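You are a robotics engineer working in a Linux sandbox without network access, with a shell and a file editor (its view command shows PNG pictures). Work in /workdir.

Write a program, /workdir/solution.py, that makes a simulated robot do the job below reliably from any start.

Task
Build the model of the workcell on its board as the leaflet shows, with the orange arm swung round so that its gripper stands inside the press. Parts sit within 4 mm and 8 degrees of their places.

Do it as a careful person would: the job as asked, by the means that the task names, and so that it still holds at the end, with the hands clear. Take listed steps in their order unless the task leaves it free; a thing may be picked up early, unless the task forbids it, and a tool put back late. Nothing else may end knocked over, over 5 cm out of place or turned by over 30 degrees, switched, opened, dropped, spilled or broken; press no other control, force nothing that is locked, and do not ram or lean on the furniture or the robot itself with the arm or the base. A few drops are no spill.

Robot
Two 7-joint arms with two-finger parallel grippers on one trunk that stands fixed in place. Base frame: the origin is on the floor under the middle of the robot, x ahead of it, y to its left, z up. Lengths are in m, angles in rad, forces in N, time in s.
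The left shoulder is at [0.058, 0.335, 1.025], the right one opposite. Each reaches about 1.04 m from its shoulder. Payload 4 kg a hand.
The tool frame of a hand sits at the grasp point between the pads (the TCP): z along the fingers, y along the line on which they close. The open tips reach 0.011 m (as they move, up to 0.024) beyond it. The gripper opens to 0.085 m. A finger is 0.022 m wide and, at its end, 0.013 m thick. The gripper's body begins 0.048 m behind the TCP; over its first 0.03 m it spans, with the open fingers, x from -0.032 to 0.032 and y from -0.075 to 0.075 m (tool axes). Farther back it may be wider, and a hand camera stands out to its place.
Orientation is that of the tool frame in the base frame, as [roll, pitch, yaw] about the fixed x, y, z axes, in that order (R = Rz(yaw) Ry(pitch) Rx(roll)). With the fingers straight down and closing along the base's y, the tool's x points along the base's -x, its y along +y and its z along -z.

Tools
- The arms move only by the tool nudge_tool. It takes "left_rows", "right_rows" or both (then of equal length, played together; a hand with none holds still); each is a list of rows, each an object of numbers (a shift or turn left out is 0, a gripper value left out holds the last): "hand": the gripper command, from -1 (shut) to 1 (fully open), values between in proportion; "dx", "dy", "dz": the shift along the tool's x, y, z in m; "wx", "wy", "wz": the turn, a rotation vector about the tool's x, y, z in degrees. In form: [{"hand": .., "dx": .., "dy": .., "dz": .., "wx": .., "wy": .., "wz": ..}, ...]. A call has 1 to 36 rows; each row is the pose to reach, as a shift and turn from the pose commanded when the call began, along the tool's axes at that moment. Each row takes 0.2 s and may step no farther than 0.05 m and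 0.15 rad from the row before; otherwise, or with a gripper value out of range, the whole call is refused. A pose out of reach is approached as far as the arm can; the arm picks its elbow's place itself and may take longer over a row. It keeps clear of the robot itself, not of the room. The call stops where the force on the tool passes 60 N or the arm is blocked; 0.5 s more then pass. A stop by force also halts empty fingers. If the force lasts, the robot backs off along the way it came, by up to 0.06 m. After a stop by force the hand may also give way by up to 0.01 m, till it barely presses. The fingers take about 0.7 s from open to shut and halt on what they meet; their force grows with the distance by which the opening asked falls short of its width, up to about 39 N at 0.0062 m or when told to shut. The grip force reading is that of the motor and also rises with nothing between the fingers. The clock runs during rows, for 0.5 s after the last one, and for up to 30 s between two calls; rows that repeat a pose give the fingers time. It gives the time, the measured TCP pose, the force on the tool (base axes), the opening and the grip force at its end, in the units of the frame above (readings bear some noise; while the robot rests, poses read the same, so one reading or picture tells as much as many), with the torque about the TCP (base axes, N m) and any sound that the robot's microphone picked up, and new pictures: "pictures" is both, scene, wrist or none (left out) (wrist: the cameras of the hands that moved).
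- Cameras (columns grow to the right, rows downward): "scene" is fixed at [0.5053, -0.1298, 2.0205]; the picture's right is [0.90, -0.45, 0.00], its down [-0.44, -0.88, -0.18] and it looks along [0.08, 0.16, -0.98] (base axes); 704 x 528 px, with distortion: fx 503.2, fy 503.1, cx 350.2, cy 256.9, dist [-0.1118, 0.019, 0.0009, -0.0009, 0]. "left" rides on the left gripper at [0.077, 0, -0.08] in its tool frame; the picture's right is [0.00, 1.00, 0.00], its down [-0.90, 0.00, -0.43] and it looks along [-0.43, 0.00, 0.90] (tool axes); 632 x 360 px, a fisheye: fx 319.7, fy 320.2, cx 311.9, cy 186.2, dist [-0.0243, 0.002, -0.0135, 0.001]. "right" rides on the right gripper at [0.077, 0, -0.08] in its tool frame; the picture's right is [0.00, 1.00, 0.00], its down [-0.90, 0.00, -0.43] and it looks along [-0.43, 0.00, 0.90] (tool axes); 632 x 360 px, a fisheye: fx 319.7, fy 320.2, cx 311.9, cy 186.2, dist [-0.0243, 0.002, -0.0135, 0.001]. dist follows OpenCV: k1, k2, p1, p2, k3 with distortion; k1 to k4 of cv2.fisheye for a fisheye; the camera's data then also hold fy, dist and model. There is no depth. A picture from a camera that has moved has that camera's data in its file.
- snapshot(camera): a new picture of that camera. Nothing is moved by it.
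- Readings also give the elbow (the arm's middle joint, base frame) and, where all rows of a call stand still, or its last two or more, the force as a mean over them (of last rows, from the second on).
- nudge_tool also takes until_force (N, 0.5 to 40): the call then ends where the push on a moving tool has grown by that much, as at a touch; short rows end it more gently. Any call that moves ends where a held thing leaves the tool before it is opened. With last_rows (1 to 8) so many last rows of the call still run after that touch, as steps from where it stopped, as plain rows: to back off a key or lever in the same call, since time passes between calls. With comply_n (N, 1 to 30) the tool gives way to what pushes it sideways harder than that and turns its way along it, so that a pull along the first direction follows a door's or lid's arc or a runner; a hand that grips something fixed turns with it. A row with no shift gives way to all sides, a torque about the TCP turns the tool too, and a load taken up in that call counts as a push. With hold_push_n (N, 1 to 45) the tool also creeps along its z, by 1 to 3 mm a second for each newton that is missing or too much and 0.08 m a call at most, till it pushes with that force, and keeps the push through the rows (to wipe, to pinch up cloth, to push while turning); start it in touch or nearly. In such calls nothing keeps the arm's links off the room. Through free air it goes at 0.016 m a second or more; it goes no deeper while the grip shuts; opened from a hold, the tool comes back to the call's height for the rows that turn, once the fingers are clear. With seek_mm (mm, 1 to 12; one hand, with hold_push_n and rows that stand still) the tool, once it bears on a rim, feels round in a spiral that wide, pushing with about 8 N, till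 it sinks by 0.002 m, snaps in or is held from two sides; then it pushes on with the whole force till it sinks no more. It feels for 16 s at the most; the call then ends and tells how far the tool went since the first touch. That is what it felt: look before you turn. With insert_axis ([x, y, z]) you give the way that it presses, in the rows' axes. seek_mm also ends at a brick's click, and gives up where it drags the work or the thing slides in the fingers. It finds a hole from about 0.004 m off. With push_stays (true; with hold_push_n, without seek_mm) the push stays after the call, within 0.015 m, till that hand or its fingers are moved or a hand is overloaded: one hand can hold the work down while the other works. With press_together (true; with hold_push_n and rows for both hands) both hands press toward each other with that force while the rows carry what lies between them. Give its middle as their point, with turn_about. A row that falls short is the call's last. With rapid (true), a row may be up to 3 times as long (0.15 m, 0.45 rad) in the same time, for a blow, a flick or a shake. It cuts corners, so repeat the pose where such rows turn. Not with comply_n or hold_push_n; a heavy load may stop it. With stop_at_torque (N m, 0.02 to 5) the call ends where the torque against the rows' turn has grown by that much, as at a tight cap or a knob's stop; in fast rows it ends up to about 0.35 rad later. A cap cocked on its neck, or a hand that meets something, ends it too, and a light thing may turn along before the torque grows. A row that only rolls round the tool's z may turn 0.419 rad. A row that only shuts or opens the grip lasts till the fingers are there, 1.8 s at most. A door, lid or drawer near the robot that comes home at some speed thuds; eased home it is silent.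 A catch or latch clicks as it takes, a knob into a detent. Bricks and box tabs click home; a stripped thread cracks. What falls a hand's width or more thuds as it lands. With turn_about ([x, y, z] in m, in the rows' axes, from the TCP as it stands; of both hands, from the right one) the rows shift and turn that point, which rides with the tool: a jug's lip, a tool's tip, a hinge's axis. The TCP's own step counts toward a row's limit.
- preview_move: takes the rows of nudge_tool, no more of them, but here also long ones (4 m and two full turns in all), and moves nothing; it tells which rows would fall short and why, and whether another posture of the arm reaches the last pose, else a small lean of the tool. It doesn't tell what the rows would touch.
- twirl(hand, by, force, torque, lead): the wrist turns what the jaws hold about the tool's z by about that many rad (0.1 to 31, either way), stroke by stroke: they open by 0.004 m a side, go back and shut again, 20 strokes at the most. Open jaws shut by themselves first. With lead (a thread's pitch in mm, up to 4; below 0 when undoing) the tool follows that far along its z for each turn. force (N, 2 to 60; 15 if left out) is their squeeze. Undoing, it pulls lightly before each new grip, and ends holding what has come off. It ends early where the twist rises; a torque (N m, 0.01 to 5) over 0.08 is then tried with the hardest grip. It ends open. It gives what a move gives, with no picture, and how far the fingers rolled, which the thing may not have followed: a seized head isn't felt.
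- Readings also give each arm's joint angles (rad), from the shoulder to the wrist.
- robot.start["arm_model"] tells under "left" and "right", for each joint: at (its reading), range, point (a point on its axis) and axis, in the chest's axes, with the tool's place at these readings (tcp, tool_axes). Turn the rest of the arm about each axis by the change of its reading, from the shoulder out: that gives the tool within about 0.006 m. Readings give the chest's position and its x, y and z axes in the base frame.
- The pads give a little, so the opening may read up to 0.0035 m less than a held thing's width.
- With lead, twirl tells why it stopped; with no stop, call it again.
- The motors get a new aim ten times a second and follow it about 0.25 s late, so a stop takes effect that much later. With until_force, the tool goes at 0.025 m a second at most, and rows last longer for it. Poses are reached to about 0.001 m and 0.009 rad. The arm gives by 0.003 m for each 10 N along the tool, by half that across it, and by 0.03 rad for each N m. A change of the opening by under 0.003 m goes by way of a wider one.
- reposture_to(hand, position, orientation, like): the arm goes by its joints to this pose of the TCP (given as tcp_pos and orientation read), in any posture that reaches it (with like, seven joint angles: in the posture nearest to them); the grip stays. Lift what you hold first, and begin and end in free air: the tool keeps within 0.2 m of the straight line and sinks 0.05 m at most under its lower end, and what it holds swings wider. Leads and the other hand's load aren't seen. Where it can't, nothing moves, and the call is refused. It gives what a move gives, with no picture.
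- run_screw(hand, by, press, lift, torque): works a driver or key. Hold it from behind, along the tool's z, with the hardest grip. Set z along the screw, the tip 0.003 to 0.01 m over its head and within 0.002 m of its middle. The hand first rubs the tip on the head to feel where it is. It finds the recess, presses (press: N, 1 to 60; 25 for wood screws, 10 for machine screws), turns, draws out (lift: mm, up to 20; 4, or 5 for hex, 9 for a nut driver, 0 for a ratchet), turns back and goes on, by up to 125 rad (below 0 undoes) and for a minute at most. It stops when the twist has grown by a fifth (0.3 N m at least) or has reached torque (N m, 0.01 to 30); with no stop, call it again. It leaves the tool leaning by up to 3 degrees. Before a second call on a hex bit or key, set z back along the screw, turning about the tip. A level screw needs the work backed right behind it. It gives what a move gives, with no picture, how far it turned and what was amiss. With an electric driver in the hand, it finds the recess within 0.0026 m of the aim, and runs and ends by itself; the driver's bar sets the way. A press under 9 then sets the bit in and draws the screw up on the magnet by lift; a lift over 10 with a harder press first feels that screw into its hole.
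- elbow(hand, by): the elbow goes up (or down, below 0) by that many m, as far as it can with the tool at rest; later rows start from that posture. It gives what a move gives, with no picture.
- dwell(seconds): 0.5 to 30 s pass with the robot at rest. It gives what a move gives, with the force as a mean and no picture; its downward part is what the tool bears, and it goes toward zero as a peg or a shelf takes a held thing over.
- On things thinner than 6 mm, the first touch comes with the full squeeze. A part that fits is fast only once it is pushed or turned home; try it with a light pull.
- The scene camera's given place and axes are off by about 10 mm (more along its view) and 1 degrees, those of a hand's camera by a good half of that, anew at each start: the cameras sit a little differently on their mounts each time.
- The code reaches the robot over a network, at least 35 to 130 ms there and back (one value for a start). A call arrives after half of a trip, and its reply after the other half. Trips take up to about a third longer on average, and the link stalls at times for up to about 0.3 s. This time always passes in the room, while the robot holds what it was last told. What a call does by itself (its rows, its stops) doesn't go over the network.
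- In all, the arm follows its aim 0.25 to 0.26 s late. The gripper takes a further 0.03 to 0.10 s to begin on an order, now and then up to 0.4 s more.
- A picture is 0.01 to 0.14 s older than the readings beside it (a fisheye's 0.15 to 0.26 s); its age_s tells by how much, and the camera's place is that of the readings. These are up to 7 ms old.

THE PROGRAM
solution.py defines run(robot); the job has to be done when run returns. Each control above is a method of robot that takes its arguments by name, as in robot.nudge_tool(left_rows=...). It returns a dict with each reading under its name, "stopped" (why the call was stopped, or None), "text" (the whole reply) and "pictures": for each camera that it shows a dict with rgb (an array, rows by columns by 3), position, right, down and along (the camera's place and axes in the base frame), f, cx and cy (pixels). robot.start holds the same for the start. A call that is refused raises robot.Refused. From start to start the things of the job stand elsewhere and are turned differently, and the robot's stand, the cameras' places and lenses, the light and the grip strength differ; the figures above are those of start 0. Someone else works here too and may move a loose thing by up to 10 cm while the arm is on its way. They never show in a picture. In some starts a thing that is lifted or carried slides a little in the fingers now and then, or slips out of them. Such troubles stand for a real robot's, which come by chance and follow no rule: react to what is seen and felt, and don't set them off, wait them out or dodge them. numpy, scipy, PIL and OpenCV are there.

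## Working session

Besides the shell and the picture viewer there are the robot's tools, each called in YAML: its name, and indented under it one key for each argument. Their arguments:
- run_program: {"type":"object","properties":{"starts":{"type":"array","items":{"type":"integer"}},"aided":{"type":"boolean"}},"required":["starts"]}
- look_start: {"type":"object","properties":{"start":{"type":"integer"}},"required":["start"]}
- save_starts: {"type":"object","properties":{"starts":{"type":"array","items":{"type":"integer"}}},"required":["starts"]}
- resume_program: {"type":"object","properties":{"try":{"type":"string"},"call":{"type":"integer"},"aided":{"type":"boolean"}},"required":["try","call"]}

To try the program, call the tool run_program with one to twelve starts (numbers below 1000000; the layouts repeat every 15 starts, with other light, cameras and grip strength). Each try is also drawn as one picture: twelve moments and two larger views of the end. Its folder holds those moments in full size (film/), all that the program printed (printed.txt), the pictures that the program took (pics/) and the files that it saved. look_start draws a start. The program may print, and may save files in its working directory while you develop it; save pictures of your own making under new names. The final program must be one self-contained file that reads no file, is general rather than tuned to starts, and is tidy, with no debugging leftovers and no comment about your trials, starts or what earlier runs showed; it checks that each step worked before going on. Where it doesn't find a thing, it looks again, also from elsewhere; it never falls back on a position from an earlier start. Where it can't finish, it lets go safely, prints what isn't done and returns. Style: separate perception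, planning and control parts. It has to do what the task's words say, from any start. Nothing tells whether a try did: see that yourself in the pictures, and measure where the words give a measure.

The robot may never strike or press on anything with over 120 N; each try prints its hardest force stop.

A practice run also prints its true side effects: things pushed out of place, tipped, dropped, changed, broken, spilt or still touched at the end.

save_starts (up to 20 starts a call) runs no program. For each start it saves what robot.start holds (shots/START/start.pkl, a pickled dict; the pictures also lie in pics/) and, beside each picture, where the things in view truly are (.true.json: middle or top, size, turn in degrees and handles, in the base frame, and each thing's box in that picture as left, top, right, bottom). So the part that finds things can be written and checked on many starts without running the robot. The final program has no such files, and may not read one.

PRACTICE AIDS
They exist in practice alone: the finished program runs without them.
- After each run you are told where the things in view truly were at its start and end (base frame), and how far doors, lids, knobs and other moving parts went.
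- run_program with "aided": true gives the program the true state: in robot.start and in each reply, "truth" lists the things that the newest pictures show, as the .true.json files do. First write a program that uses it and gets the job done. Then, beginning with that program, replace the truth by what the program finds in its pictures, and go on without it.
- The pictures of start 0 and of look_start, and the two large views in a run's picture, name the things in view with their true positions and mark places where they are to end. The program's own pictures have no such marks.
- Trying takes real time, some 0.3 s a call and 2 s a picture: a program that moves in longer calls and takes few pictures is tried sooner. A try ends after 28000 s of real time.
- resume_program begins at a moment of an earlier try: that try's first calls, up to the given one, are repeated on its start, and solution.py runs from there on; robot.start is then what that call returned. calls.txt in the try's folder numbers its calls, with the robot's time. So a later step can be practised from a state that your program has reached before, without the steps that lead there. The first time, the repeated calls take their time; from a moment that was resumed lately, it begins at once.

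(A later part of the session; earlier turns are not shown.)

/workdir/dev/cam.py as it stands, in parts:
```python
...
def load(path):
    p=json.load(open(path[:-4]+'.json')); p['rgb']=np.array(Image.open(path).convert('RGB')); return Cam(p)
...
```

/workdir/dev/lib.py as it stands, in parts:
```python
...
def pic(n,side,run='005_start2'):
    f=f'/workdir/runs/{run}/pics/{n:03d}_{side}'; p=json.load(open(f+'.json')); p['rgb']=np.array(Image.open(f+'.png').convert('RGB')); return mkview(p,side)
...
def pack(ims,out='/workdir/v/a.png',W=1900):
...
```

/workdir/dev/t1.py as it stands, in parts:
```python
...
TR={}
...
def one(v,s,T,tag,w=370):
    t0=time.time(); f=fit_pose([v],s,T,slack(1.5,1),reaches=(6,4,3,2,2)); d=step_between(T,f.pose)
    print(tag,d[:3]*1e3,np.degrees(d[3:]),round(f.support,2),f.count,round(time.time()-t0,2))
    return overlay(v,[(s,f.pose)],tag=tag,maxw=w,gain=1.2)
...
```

```bash
cd /workdir && cat dev/lib.py dev/t1.py dev/base.py dev/meas.py; cat solution.py | tail -80
```

```text
import glob,json,pickle,sys,time
from PIL import Image,ImageDraw
for _f in sorted(glob.glob('/workdir/src/*.py')): exec(compile(open(_f).read(),_f,'exec'))
np.set_printoptions(suppress=True,precision=2,linewidth=200)
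_NOM=frame([0.077,0,-0.08],rotation=np.array([[0,1,0],[-0.903,0,-0.4296],[-0.4296,0,0.903]]).T)
X0=dict(left=[-0.3,0,-9.2,-19.5,-0.5,-1.8],right=[5.8,1.2,3.2,-0.7,2.8,-1.3])
def mkview(p,side,gap=0.085):
    R=Rotation.from_matrix(np.array([p['right'],p['down'],p['along']]).T).as_matrix(); T=frame(p['position'],rotation=R); x=np.array(X0[side])*1e-3
    return View(p,T@inverse(_NOM),gap,T@frame(x[:3],rotation=spin(x[3:])))
def pic(n,side,run='005_start2'):
    f=f'/workdir/runs/{run}/pics/{n:03d}_{side}'; p=json.load(open(f+'.json')); p['rgb']=np.array(Image.open(f+'.png').convert('RGB')); return mkview(p,side)
NAMES={'model press':'press','model press crown':'crown','model cabinet':'cabinet','model vat':'vat','model conveyor':'conveyor','model fence':'fence','model pedestal':'pedestal','orange model arm':'arm','orange model forearm':'forearm','model gripper':'gripper','layout board':'board','model leaflet':'leaflet'}
def truepose(t):
    n=NAMES[t['name']]; T=frame(t['centre'],t['yaw']); return n,T@frame(-SHAPES[n].middle)
def overlay(view,items,z=3,pad=12,crop=True,lone=False,tag='',gain=1.0,maxw=None):
    os=[Outline(view,s,T,[o for o in items if o[1] is not T],lone) for s,T in items]
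    px=np.vstack([o.pixels for o in os]) if crop else np.zeros((0,2))
    if len(px): lo=np.maximum(px.min(0)-pad,0).astype(int); hi=np.minimum(px.max(0)+pad,[632,360]).astype(int)
    else: lo=np.array([0,0]); hi=np.array([632,360])
    if maxw: z=maxw/max(hi-lo)
    im=cv2.resize(view.rgb[lo[1]:hi[1],lo[0]:hi[0]],None,fx=z,fy=z,interpolation=cv2.INTER_CUBIC); im=(255*(im/255.)**(1/gain)).astype(np.uint8)
    for o in os:
        off,w=o.match(2)
        for p,a,b in zip((o.pixels-lo+.5)*z-.5,off,w):
            cv2.circle(im,tuple((p*16).astype(int)),14,(0,255,0) if abs(a)<.8 and b>.1 else (255,0,255),-1,cv2.LINE_AA,4)
    cv2.putText(im,tag,(3,12),0,0.45,(255,255,0),1,cv2.LINE_AA); return im
def pack(ims,out='/workdir/v/a.png',W=1900):
    x=y=h=0; pl=[]
    for im in ims:
        if x+im.shape[1]>W: x=0;y+=h+4;h=0
        pl.append((x,y,im)); x+=im.shape[1]+4; h=max(h,im.shape[0])
    C=np.zeros((y+h,max(x+im.shape[1] for x,y,im in pl),3),np.uint8)
    for x,y,im in pl: C[y:y+im.shape[0],x:x+im.shape[1]]=im
    Image.fromarray(C).save(out)
from lib import *
TR={}
for t in json.load(open('../shots/2/pics/000_scene.true.json'))['things']+json.load(open('../shots/2/pics/000_left.true.json'))['things']:
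    n,T=truepose(t); TR[n+('L' if n=='fence' and T[1,3]>0 else '')]=(SHAPES[n],T)
TR['arm2']=(SHAPES['arm'],truepose(dict(name='orange model arm',centre=[0.544,-0.174,0.777],yaw=-81))[1])
def lv(run,tag):
    l=[l for l in pickle.load(open(f'../runs/{run}_start2/log.pkl','rb')) if l[1]==tag][-1]
    t=[t for t in l[3] if t['name']==tag.rsplit(' ',1)[0]][0]; n,T=truepose(t)
    return mkview(l[2],l[0],l[4][2] if tag.endswith('held') else 0.085),SHAPES[n],T
def one(v,s,T,tag,w=370):
    t0=time.time(); f=fit_pose([v],s,T,slack(1.5,1),reaches=(6,4,3,2,2)); d=step_between(T,f.pose)
    print(tag,d[:3]*1e3,np.degrees(d[3:]),round(f.support,2),f.count,round(time.time()-t0,2))
    return overlay(v,[(s,f.pose)],tag=tag,maxw=w,gain=1.2)
if __name__=='__main__':
    ims=[]
    for n,k,side in (('arm',36,'right'),('arm2',57,'right'),('arm2',46,'right'),('arm2',41,'right'),('pedestal',41,'right'),('pedestal',57,'right'),('gripper',31,'right'),('gripper',66,'right')):
        ims.append(one(pic(k,side),*TR[n],f'{n}{k}'))
    for r,t in (('008','orange model arm side'),('008','orange model arm diag'),('008','orange model arm end2')): ims.append(one(*lv(r,t),t))
    ims.append(one(*lv('007','orange model forearm side'),'side',620)); ims.append(one(pic(36,'right'),*TR['forearm'],'f36',620)); ims.append(one(pic(41,'right'),*TR['forearm'],'f41',620)); ims.append(one(pic(41,'right'),*TR['gripper'],'g41',500))
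    pack(ims)
import numpy as np, cv2, pickle
from scipy.spatial.transform import Rotation as Rot
CAM=np.array([0.077,0,-0.08])
def Rz(d): return Rot.from_euler('z',d,degrees=True).as_matrix()
def ori(head=0.0, lean=0.0, ldir=0.0):
    """tool down, camera side at heading head (deg); then fingers leaned by lean toward heading ldir"""
    a=np.radians(ldir); ax=np.array([np.sin(a),-np.cos(a),0])
    return Rot.from_rotvec(ax*np.radians(lean)).as_matrix()@Rz(head)@np.diag([1.,-1,-1])
def split(R):
    z=R[:,2]; ax=np.cross([0,0,-1.],z); n=np.linalg.norm(ax)
    sw=ax/n*np.arctan2(n,-z[2]) if n>1e-9 else np.zeros(3)
    x=Rot.from_rotvec(-sw).apply(R[:,0])
    return sw,np.degrees(np.arctan2(x[1],x[0]))
def reach(side,p,R):
    return np.linalg.norm(np.asarray(p)-0.3095*R[:,2]-[0.059,0.335 if side=='left' else -0.335,1.025])
class Arm:
    def __init__(s,robot,side):
        s.robot=robot; s.side=side; s.take(robot.start)
    def take(s,r):
        s.r=r
        s.p=np.array(r[s.side+'_tcp_pos']); s.R=Rot.from_euler('xyz',r[s.side+'_orientation']).as_matrix()
        s.gap=r[s.side+'_finger_gap']; s.f=np.array(r[s.side+'_force']); s.q=r[s.side+'_joint angles']
        for l in r['text'].split('\n'):
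            if 'reach' in l: print('  !',l)
        if r['stopped']: print('  stopped',r['stopped'])
        return r
    def rows(s,p,R,step=0.045,turn=0.14,hand=None):
        s0,h0=split(s.R); s1,h1=split(R)
        h0+=360*np.round(((-1 if s.side=='left' else 1)*np.degrees(s.q[6])-h0)/360)
        p=np.asarray(p,float)
        n=max(1,int(np.ceil(max(np.linalg.norm(p-s.p)/step,np.hypot(np.linalg.norm(s1-s0),np.radians(h1-h0))/turn))))
        out=[]
        for i in range(1,n+1):
            t=i/n
            Ri=Rot.from_rotvec(s0+(s1-s0)*t).as_matrix()@ori(h0+(h1-h0)*t)
            a=s.R.T@(p-s.p)*t; b=np.degrees(Rot.from_matrix(s.R.T@Ri).as_rotvec())
            row=dict(dx=a[0],dy=a[1],dz=a[2],wx=b[0],wy=b[1],wz=b[2])
            row={k:float(v) for k,v in row.items()}
            if hand is not None: row['hand']=float(hand)
            out.append(row)
        return out
    def go(s,p,R=None,step=0.045,turn=0.13,hand=None,**kw):
        R=s.R if R is None else R
        while True:
            rows=s.rows(p,R,step,turn,hand)
            r=s.take(s.robot.nudge_tool(**{s.side+'_rows':rows[:22]},**kw))
            if len(rows)<=22 or r['stopped']: return r
    def grip(s,gap,**kw):
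        h=float(np.clip(gap/0.085*2-1,-1,1))
        return s.take(s.robot.nudge_tool(**{s.side+'_rows':[dict(hand=h)]},**kw))
    def snap(s,tag=''):
        r=s.robot.snapshot(camera=s.side); print('snap',tag,r['text'][:80].replace('\n',' '),s.p,np.round(s.q,2))
        return r['pictures'][s.side]
    def camgo(s,cp,R,**kw):
        return s.go(np.asarray(cp)-R@CAM,R,**kw)
    def viewpose(s,t,dist,R):
        al=R@np.array([-0.43,0,0.903]); return np.asarray(t)-al*dist-R@CAM
    def view(s,t,dist,R,**kw):
        return s.go(s.viewpose(t,dist,R),R,**kw)
from cam import *
from scipy.spatial.transform import Rotation as Rot
import copy
X0=dict(left=[-0.3,0,-9.2,-19.5,-0.5,-1.8],right=[5.8,1.2,3.2,-0.7,2.8,-1.3])
def adj(c,x):
    x=np.array(x); d=copy.copy(c); d.p=c.p+c.R@x[:3]*1e-3; d.R=c.R@Rot.from_rotvec(x[3:6]*1e-3).as_matrix(); return d
def pic(n,side,run='005_start2'): return adj(load(f'../runs/{run}/pics/{n:03d}_{side}.png'),X0[side])
def rect(c,pos,yaw,ax,off,ur,vr,px=6,gain=1,tag=''):
    R=Rot.from_euler('z',yaw,degrees=True).as_matrix(); I=np.eye(3)
    u,v={'z':(0,1),'y':(0,2),'x':(1,2)}[ax]; w='xyz'.index(ax)
    o=np.array(pos)+R@(I[w]*off+I[u]*ur[0]+I[v]*vr[1])*1e-3
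    im=c.plane(o,R@I[u],-R@I[v],(ur[1]-ur[0])*1e-3+1e-7,(vr[1]-vr[0])*1e-3+1e-7,1e-3/px)
    im=(255*(im/255.)**(1/gain)).astype(np.uint8); g=im.copy()
    for a in range(int(np.ceil(ur[0]/10))*10,ur[1],10):
        x=int((a-ur[0])*px); g[:,x]=(0,255,255); cv2.putText(im,str(a),(x+2,im.shape[0]-4),0,0.35,(0,255,255))
    for a in range(int(np.ceil(vr[0]/10))*10,vr[1]+1,10):
        y=min(int((vr[1]-a)*px),im.shape[0]-1); g[y]=(0,255,255); cv2.putText(im,str(a),(2,y-2),0,0.35,(0,255,255))
    im=cv2.addWeighted(im,0.7,g,0.3,0); cv2.putText(im,f'{tag} {ax}={off}',(25,12),0,0.45,(255,255,0)); return im
def pack(ims,out,W=1800):
    x=y=h=0; pl=[]
    for im in ims:
        if x+im.shape[1]>W: x=0;y+=h+4;h=0
        pl.append((x,y,im)); x+=im.shape[1]+4; h=max(h,im.shape[0])
    C=np.zeros((y+h,W,3),np.uint8)
    for x,y,im in pl: C[y:y+im.shape[0],x:x+im.shape[1]]=im
    Image.fromarray(C).save(out)
        if r['stopped']: print('  stopped',r['stopped'])
        return r
    def rows(s,p,R,step=0.045,turn=0.14,hand=None):
        s0,h0=split(s.R); s1,h1=split(R)
        h0+=360*np.round(((-1 if s.side=='left' else 1)*np.degrees(s.q[6])-h0)/360)
        p=np.asarray(p,float)
        n=max(1,int(np.ceil(max(np.linalg.norm(p-s.p)/step,np.hypot(np.linalg.norm(s1-s0),np.radians(h1-h0))/turn))))
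        out=[]
        for i in range(1,n+1):
            t=i/n
            Ri=Rot.from_rotvec(s0+(s1-s0)*t).as_matrix()@ori(h0+(h1-h0)*t)
            a=s.R.T@(p-s.p)*t; b=np.degrees(Rot.from_matrix(s.R.T@Ri).as_rotvec())
            row=dict(dx=a[0],dy=a[1],dz=a[2],wx=b[0],wy=b[1],wz=b[2])
            row={k:float(v) for k,v in row.items()}
            if hand is not None: row['hand']=float(hand)
            out.append(row)
        return out
    def go(s,p,R=None,step=0.045,turn=0.13,hand=None,**kw):
        R=s.R if R is None else R
        while True:
            rows=s.rows(p,R,step,turn,hand)
            r=s.take(s.robot.nudge_tool(**{s.side+'_rows':rows[:22]},**kw))
            if len(rows)<=22 or r['stopped']: return r
    def grip(s,gap,**kw):
        h=float(np.clip(gap/0.085*2-1,-1,1))
        return s.take(s.robot.nudge_tool(**{s.side+'_rows':[dict(hand=h)]},**kw))
    def snap(s,tag=''):
        r=s.robot.snapshot(camera=s.side); print('snap',tag,r['text'][:80].replace('\n',' '),s.p,np.round(s.q,2))
        return r['pictures'][s.side]
    def camgo(s,cp,R,**kw):
        return s.go(np.asarray(cp)-R@CAM,R,**kw)
    def viewpose(s,t,dist,R):
        al=R@np.array([-0.43,0,0.903]); return np.asarray(t)-al*dist-R@CAM
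    def view(s,t,dist,R,**kw):
        return s.go(s.viewpose(t,dist,R),R,**kw)

def run(robot):
    np.set_printoptions(suppress=True,precision=4,linewidth=200)
    L=Arm(robot,'left'); Rr=Arm(robot,'right')
    T={}
    def upd(r):
        for t in r['truth']: T[t['name']]=t
    upd(robot.start)
    Rr.go([0.45,-0.4,1.1],ori(0)); L.go([0.5,0.4,1.05],ori(0))
    log=[]
    def shot(A,tag,H=None):
        robot.dwell(seconds=0.5)
        r=robot.snapshot(camera=A.side); upd(r); log.append((A.side,tag,r['pictures'][A.side],r['truth'],None if H is None else (H.p,H.R,H.gap)))
    jobs=[(Rr,'orange model arm',(-0.005,0,0.068),180,0,0.04),(Rr,'model gripper',(0.012,0,0.027),180,58,0.04)]
    for A,name,g,hd,lean,op in jobs:
        B=L if A is Rr else Rr; sg=1 if A is L else -1
        upd(robot.snapshot(camera='scene'))
        for k in range(3):
            t=T[name]; c=np.array(t['centre']); c[2]=0.74
            if name=='model gripper': g=(0.036,0,0.024)
            p=c+Rz(t['yaw'])@g; h=t['yaw']+hd; R=ori(h,lean,h)
            A.go([A.p[0],A.p[1],0.93]); A.go([p[0],p[1],0.93],R,hand=op/0.0425-1); A.go(p+[0,0,0.05],R); shot(A,name+' pre')
            if np.linalg.norm(np.array(T[name]['centre'])-t['centre'])<0.003: break
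        A.go(p,R,step=0.02,until_force=6); A.grip(0); print('gap',A.gap,A.r[A.side+'_grip_force'])
        A.go(p+[0,0,0.05],step=0.02); shot(A,name+' held',A)
        A.go([p[0]-0.04,p[1],0.98])
        S=np.array([0.6,0.0,1.0]); A.go(S,ori(0,lean,0))
        B.go([0.55,-sg*0.3,1.0],ori(sg*70,60,sg*70)); 
        RB=ori(sg*80,108,sg*80)
        B.view(S+[0.01,0,-0.025],0.17,RB)
        shot(B,name+' side',A)
        if lean==0:
            A.go(S,ori(sg*90)); shot(B,name+' end',A)
            A.go(S,ori(sg*45)); shot(B,name+' diag',A)
            A.go(S,ori(-sg*90)); shot(B,name+' end2',A)
        A.go(S+[0,-0.02,-0.01],Rot.from_rotvec([np.radians(55),0,0]).as_matrix()@ori(0,lean,0)); shot(B,name+' under',A)
        A.go(S,ori(0,lean,0))
        B.go([0.55,-sg*0.3,1.0],ori(sg*70,60,sg*70)); B.go([0.5,-sg*0.4,1.05],ori(0))
        A.go([p[0]-0.04,p[1],0.95],R); A.go(p+[0,0,0.02],R); A.go(p+[0,0,-0.002],R,until_force=4); A.grip(op); A.go(p+[0,0,0.08]); A.go([p[0]-0.05,p[1],0.95])
        A.go([0.5,sg*0.4,1.05],ori(0))
        pickle.dump(log,open('log.pkl','wb'))
    # the hand itself, seen from the other one
    S=np.array([0.6,-0.02,0.93]); Rr.go(S,ori(0),hand=1); L.go([0.55,0.3,1.0],ori(-70,60,-70)); L.view(S+[0,0,0.09],0.26,ori(-85,112,-85))
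    shot(L,'hand side',Rr); Rr.go(S,ori(-90)); shot(L,'hand back',Rr); Rr.grip(0.04); shot(L,'hand back 40',Rr);  Rr.grip(0.005); shot(L,'hand back 5',Rr)
    pickle.dump(log,open('log.pkl','wb'))
```

View /workdir/start0/pics/000_scene.png

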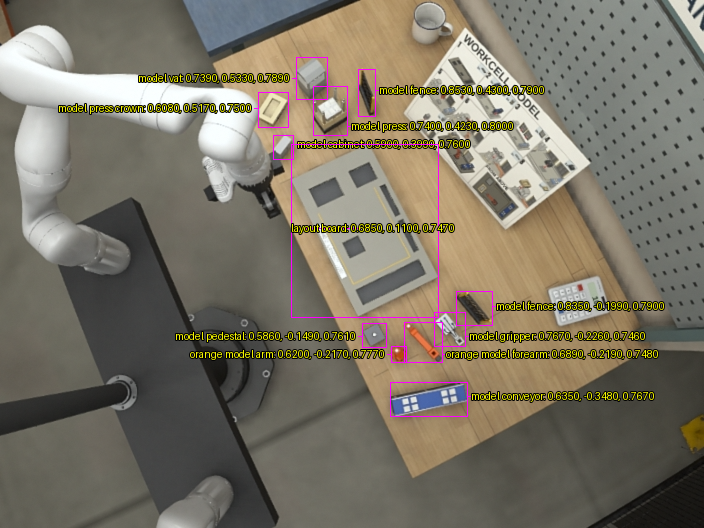

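```bash
cd /workdir && ls v runs/005_start2/pics | head -80; ls shots/3 shots/3/pics; cat shots/3/pics/000_scene.true.json | head -60
```

```text
runs/005_start2/pics:
000_left.json
000_left.png
000_right.json
000_right.png
000_scene.json
000_scene.png
010_right.json
010_right.png
012_right.json
012_right.png
014_right.json
014_right.png
022_right.json
022_right.png
027_right.json
027_right.png
031_right.json
031_right.png
036_right.json
036_right.png
041_right.json
041_right.png
046_right.json
046_right.png
052_right.json
052_right.png
057_right.json
057_right.png
062_right.json
062_right.png
066_right.json
066_right.png
072_right.json
072_right.png
076_right.json
076_right.png
081_right.json
081_right.png
085_right.json
085_right.png
090_right.json
090_right.png
098_left.json
098_left.png
102_left.json
102_left.png
107_left.json
107_left.png
111_left.json
111_left.png
116_left.json
116_left.png
121_left.json
121_left.png
126_left.json
126_left.png
130_left.json
130_left.png
135_left.json
135_left.png
140_left.json
140_left.png
144_left.json
144_left.png
149_left.json
149_left.png
153_left.json
153_left.png
159_left.json
159_left.png

v:
a.png
b.png
scenes0.png
scenes1.png
scenes2.png
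shots/3:
pics
start.pkl

shots/3/pics:
000_left.json
000_left.png
000_left.true.json
000_right.json
000_right.png
000_right.true.json
000_scene.json
000_scene.png
000_scene.true.json
{"time_s": 0.0, "things": [{"name": "model press", "centre": [0.727, 0.389, 0.8], "size": [0.054, 0.076, 0.121], "yaw": -117.0, "tilt": 0, "foot_top_z": [0.74, 0.861], "box": [209, 324, 258, 370]}, {"name": "model press crown", "centre": [0.624, 0.531, 0.75], "size": [0.054, 0.08, 0.02], "yaw": -120.0, "tilt": 0, "foot_top_z": [0.74, 0.76], "box": [220, 408, 260, 456]}, {"name": "model cabinet", "centre": [0.637, 0.391, 0.76], "size": [0.024, 0.052, 0.04], "yaw": -88.0, "tilt": 0, "foot_top_z": [0.74, 0.78], "box": [256, 360, 285, 383]}, {"name": "model vat", "centre": [0.764, 0.493, 0.789], "size": [0.05, 0.06, 0.098], "yaw": -128.0, "tilt": 0, "foot_top_z": [0.74, 0.838], "box": [170, 361, 212, 398]}, {"name": "model conveyor", "centre": [0.65, -0.347, 0.767], "size": [0.042, 0.181, 0.054], "yaw": -73.0, "tilt": 0, "foot_top_z": [0.74, 0.794], "box": [400, 87, 478, 129]}, {"name": "model fence", "centre": [0.836, 0.434, 0.79], "size": [0.09, 0.014, 0.1], "yaw": -77.0, "tilt": 0, "foot_top_z": [0.74, 0.84], "box": [163, 313, 199, 360]}, {"name": "model fence", "centre": [0.853, -0.117, 0.79], "size": [0.09, 0.014, 0.1], "yaw": -97.0, "tilt": 0, "foot_top_z": [0.74, 0.84], "box": [302, 109, 332, 158]}, {"name": "model pedestal", "centre": [0.612, -0.158, 0.761], "size": [0.044, 0.044, 0.043], "yaw": -100.0, "tilt": 0, "foot_top_z": [0.74, 0.783], "box": [399, 164, 425, 191]}, {"name": "orange model arm", "centre": [0.624, -0.224, 0.777], "size": [0.043, 0.038, 0.075], "yaw": -80.0, "tilt": 0, "foot_top_z": [0.74, 0.815], "box": [413, 143, 431, 162]}, {"name": "orange model forearm", "centre":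 [0.702, -0.191, 0.748], "size": [0.126, 0.02, 0.017], "yaw": -98.0, "tilt": 0, "foot_top_z": [0.74, 0.757], "box": [368, 129, 405, 170]}, {"name": "model gripper", "centre": [0.766, -0.224, 0.746], "size": [0.086, 0.036, 0.013], "yaw": -82.0, "tilt": 0, "foot_top_z": [0.74, 0.753], "box": [357, 110, 382, 144]}, {"name": "layout board", "centre": [0.685, 0.11, 0.747], "size": [0.4, 0.23, 0.014], "yaw": -90.0, "tilt": 0, "foot_top_z": [0.74, 0.754], "box": [233, 161, 412, 357]}]}
```

```bash
cd /workdir/dev && python t1.py
```

```text
arm36 [ 0.1   0.01 -0.01] [-0.    0.04 -0.03] 0.03 218 0.04
arm257 [-0.86 -0.59 -2.23] [0.31 1.44 0.01] 0.55 369 0.04
arm246 [ 0.49 -0.98 -0.34] [-0.56  0.65  0.5 ] 0.45 320 0.04
arm241 [-0.99  0.28 -0.98] [-0.08 -0.26  0.12] 0.52 256 0.04
pedestal41 [ 0.53  0.31 -2.56] [ 0.31 -0.66  0.56] 0.85 198 0.01
pedestal57 [-1.42 -0.75 -4.12] [ 0.06 -0.15  0.41] 0.97 236 0.01
gripper31 [-0.93 -0.36 -0.54] [ 1.26  0.18 -0.17] 0.66 287 0.03
gripper66 [ 0.33 -1.02 -0.39] [ 1.31 -0.26 -0.28] 0.75 252 0.03
orange model arm side [-1.35 -1.44 -0.78] [ 0.27 -0.48  0.21] 0.62 234 0.04
orange model arm diag [-0.81 -0.06 -0.01] [0.6  0.46 0.06] 0.5 363 0.04
orange model arm end2 [-1.49 -1.02 -0.64] [ 0.55 -0.26  0.24] 0.69 236 0.04
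side [-0.8   1.06 -0.74] [-0.09  0.15  0.6 ] 0.67 189 0.03
f36 [ 1.76  0.17 -0.18] [-0.37 -1.3  -0.16] 0.6 396 0.04
f41 [-0.53  0.49 -2.35] [-0.42  0.41 -0.68] 0.67 421 0.03
g41 [-1.3   0.46 -1.77] [ 0.86 -0.06 -0.05] 0.51 379 0.03
```

View /workdir/v/a.png

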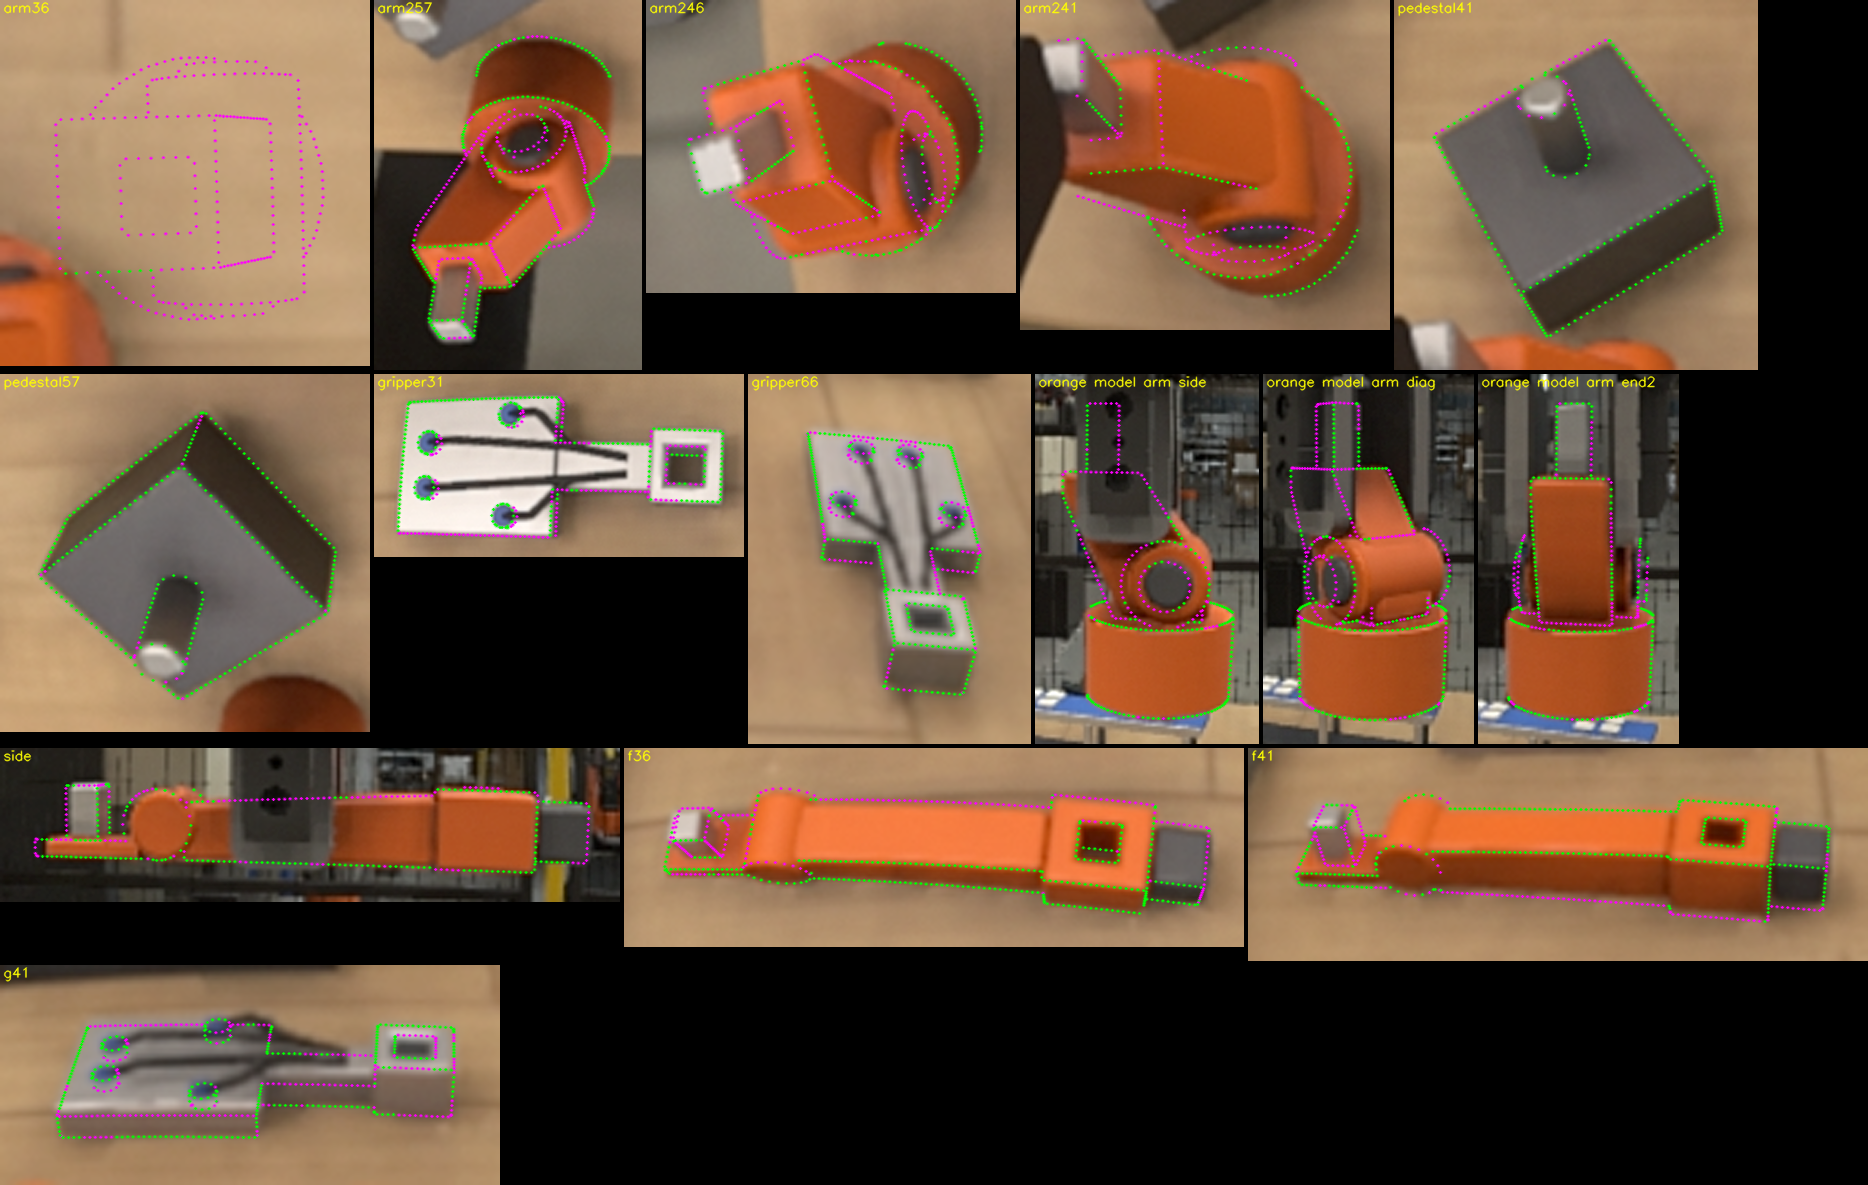

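```bash
cd /workdir/dev && cat > t2.py <<'EOF'
from t1 import *
ims=[]
for n,k in (('press',111),('press',116),('press',121),('vat',126),('vat',130),('vat',135),('crown',140),('crown',144),('cabinet',149),('cabinet',153),('cabinet',159)):
    ims.append(one(pic(k,'left'),*TR[n],f'{n}{k}',440))
for n,k in (('conveyor',62),('conveyor',66),('fence',72),('fence',76)):
    ims.append(one(pic(k,'right'),*TR[n],f'{n}{k}',440))
pack(ims)
for r in ('007','008'):
    print([(l[0],l[1]) for l in pickle.load(open(f'../runs/{r}_start2/log.pkl','rb'))])
s=pickle.load(open('../shots/2/start.pkl','rb'))
print(s.keys()); print(s['arm_model']['right'])
EOF
python t2.py
```

```text
press111 [-0.96 -0.17  1.16] [ 0.14  0.17 -0.07] 0.58 240 0.12
press116 [0.34 0.25 0.09] [-0.24  0.07  0.13] 0.71 422 0.14
press121 [-0.75 -0.29  2.42] [-0.42 -0.23  0.19] 0.62 368 0.16
vat126 [-1.27 -0.23  1.5 ] [-0.21 -1.17  0.23] 0.7 295 0.02
vat130 [-0.27  0.4   2.01] [-0.07 -0.37  0.07] 0.86 216 0.02
vat135 [-0.03 -1.44 -2.13] [-0.84 -0.3   0.03] 0.66 329 0.01
crown140 [-1.03 -0.58 -1.17] [ 0.01 -0.08  0.42] 1.0 178 0.02
crown144 [-0.75 -0.58 -2.25] [ 0.13 -0.2   0.52] 0.86 312 0.02
cabinet149 [-0.06  1.19 -3.4 ] [-0.29 -0.01  0.37] 0.97 100 0.01
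cabinet153 [ 0.03 -1.76 -2.07] [0.01 0.13 0.08] 0.87 185 0.01
cabinet159 [-0.12  1.   -2.59] [-0.1  -0.65  0.15] 0.95 185 0.01
conveyor62 [-0.88 -0.72  0.29] [-0.   -0.6  -0.17] 0.91 557 0.08
conveyor66 [ 0.04 -0.97 -1.02] [-0.97 -0.91 -0.62] 0.62 518 0.08
fence72 [ 1.67  0.26 -1.51] [ 0.07 -0.47  0.25] 0.61 600 0.05
fence76 [-0.13 -0.24 -0.55] [-0.08 -0.21  0.4 ] 0.86 86 0.03
[('right', 'orange model arm pre'), ('right', 'orange model arm held'), ('left', 'orange model arm side'), ('left', 'orange model arm end'), ('left', 'orange model arm diag'), ('left', 'orange model arm under'), ('right', 'orange model forearm pre'), ('right', 'orange model forearm held'), ('left', 'orange model forearm side'), ('left', 'orange model forearm end'), ('left', 'orange model forearm diag'), ('left', 'orange model forearm under'), ('right', 'model gripper pre'), ('right', 'model gripper held'), ('left', 'model gripper side'), ('left', 'model gripper end'), ('left', 'model gripper diag'), ('left', 'model gripper under'), ('right', 'model pedestal pre'), ('right', 'model pedestal held'), ('left', 'model pedestal side'), ('left', 'model pedestal end'), ('left', 'model pedestal diag'), ('left', 'model pedestal under'), ('left', 'model press crown pre'), ('left', 'model press crown held'), ('right', 'model press crown side'), ('right', 'model press crown end'), ('right', 'model press crown diag'), ('right', 'model press crown under')]
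[('right', 'orange model arm pre'), ('right', 'orange model arm held'), ('left', 'orange model arm side'), ('left', 'orange model arm end'), ('left', 'orange model arm diag'), ('left', 'orange model arm end2'), ('left', 'orange model arm under'), ('right', 'model gripper pre'), ('right', 'model gripper held'), ('left', 'model gripper side'), ('left', 'model gripper under'), ('left', 'hand side'), ('left', 'hand back'), ('left', 'hand back 40'), ('left', 'hand back 5')]
dict_keys(['stopped', 'text', 't', 'left_tcp_pos', 'left_orientation', 'left_force', 'left_torque', 'left_finger_gap', 'left_grip_force', 'left_joint angles', 'left_elbow', 'right_tcp_pos', 'right_orientation', 'right_force', 'right_torque', 'right_finger_gap', 'right_grip_force', 'right_joint angles', 'right_elbow', 'chest position', 'chest axes', 'pictures'])Traceback (most recent call last):
  File "/workdir/dev/t2.py", line 11, in <module>
    print(s.keys()); print(s['arm_model']['right'])
                           ~^^^^^^^^^^^^^
KeyError: 'arm_model'
```

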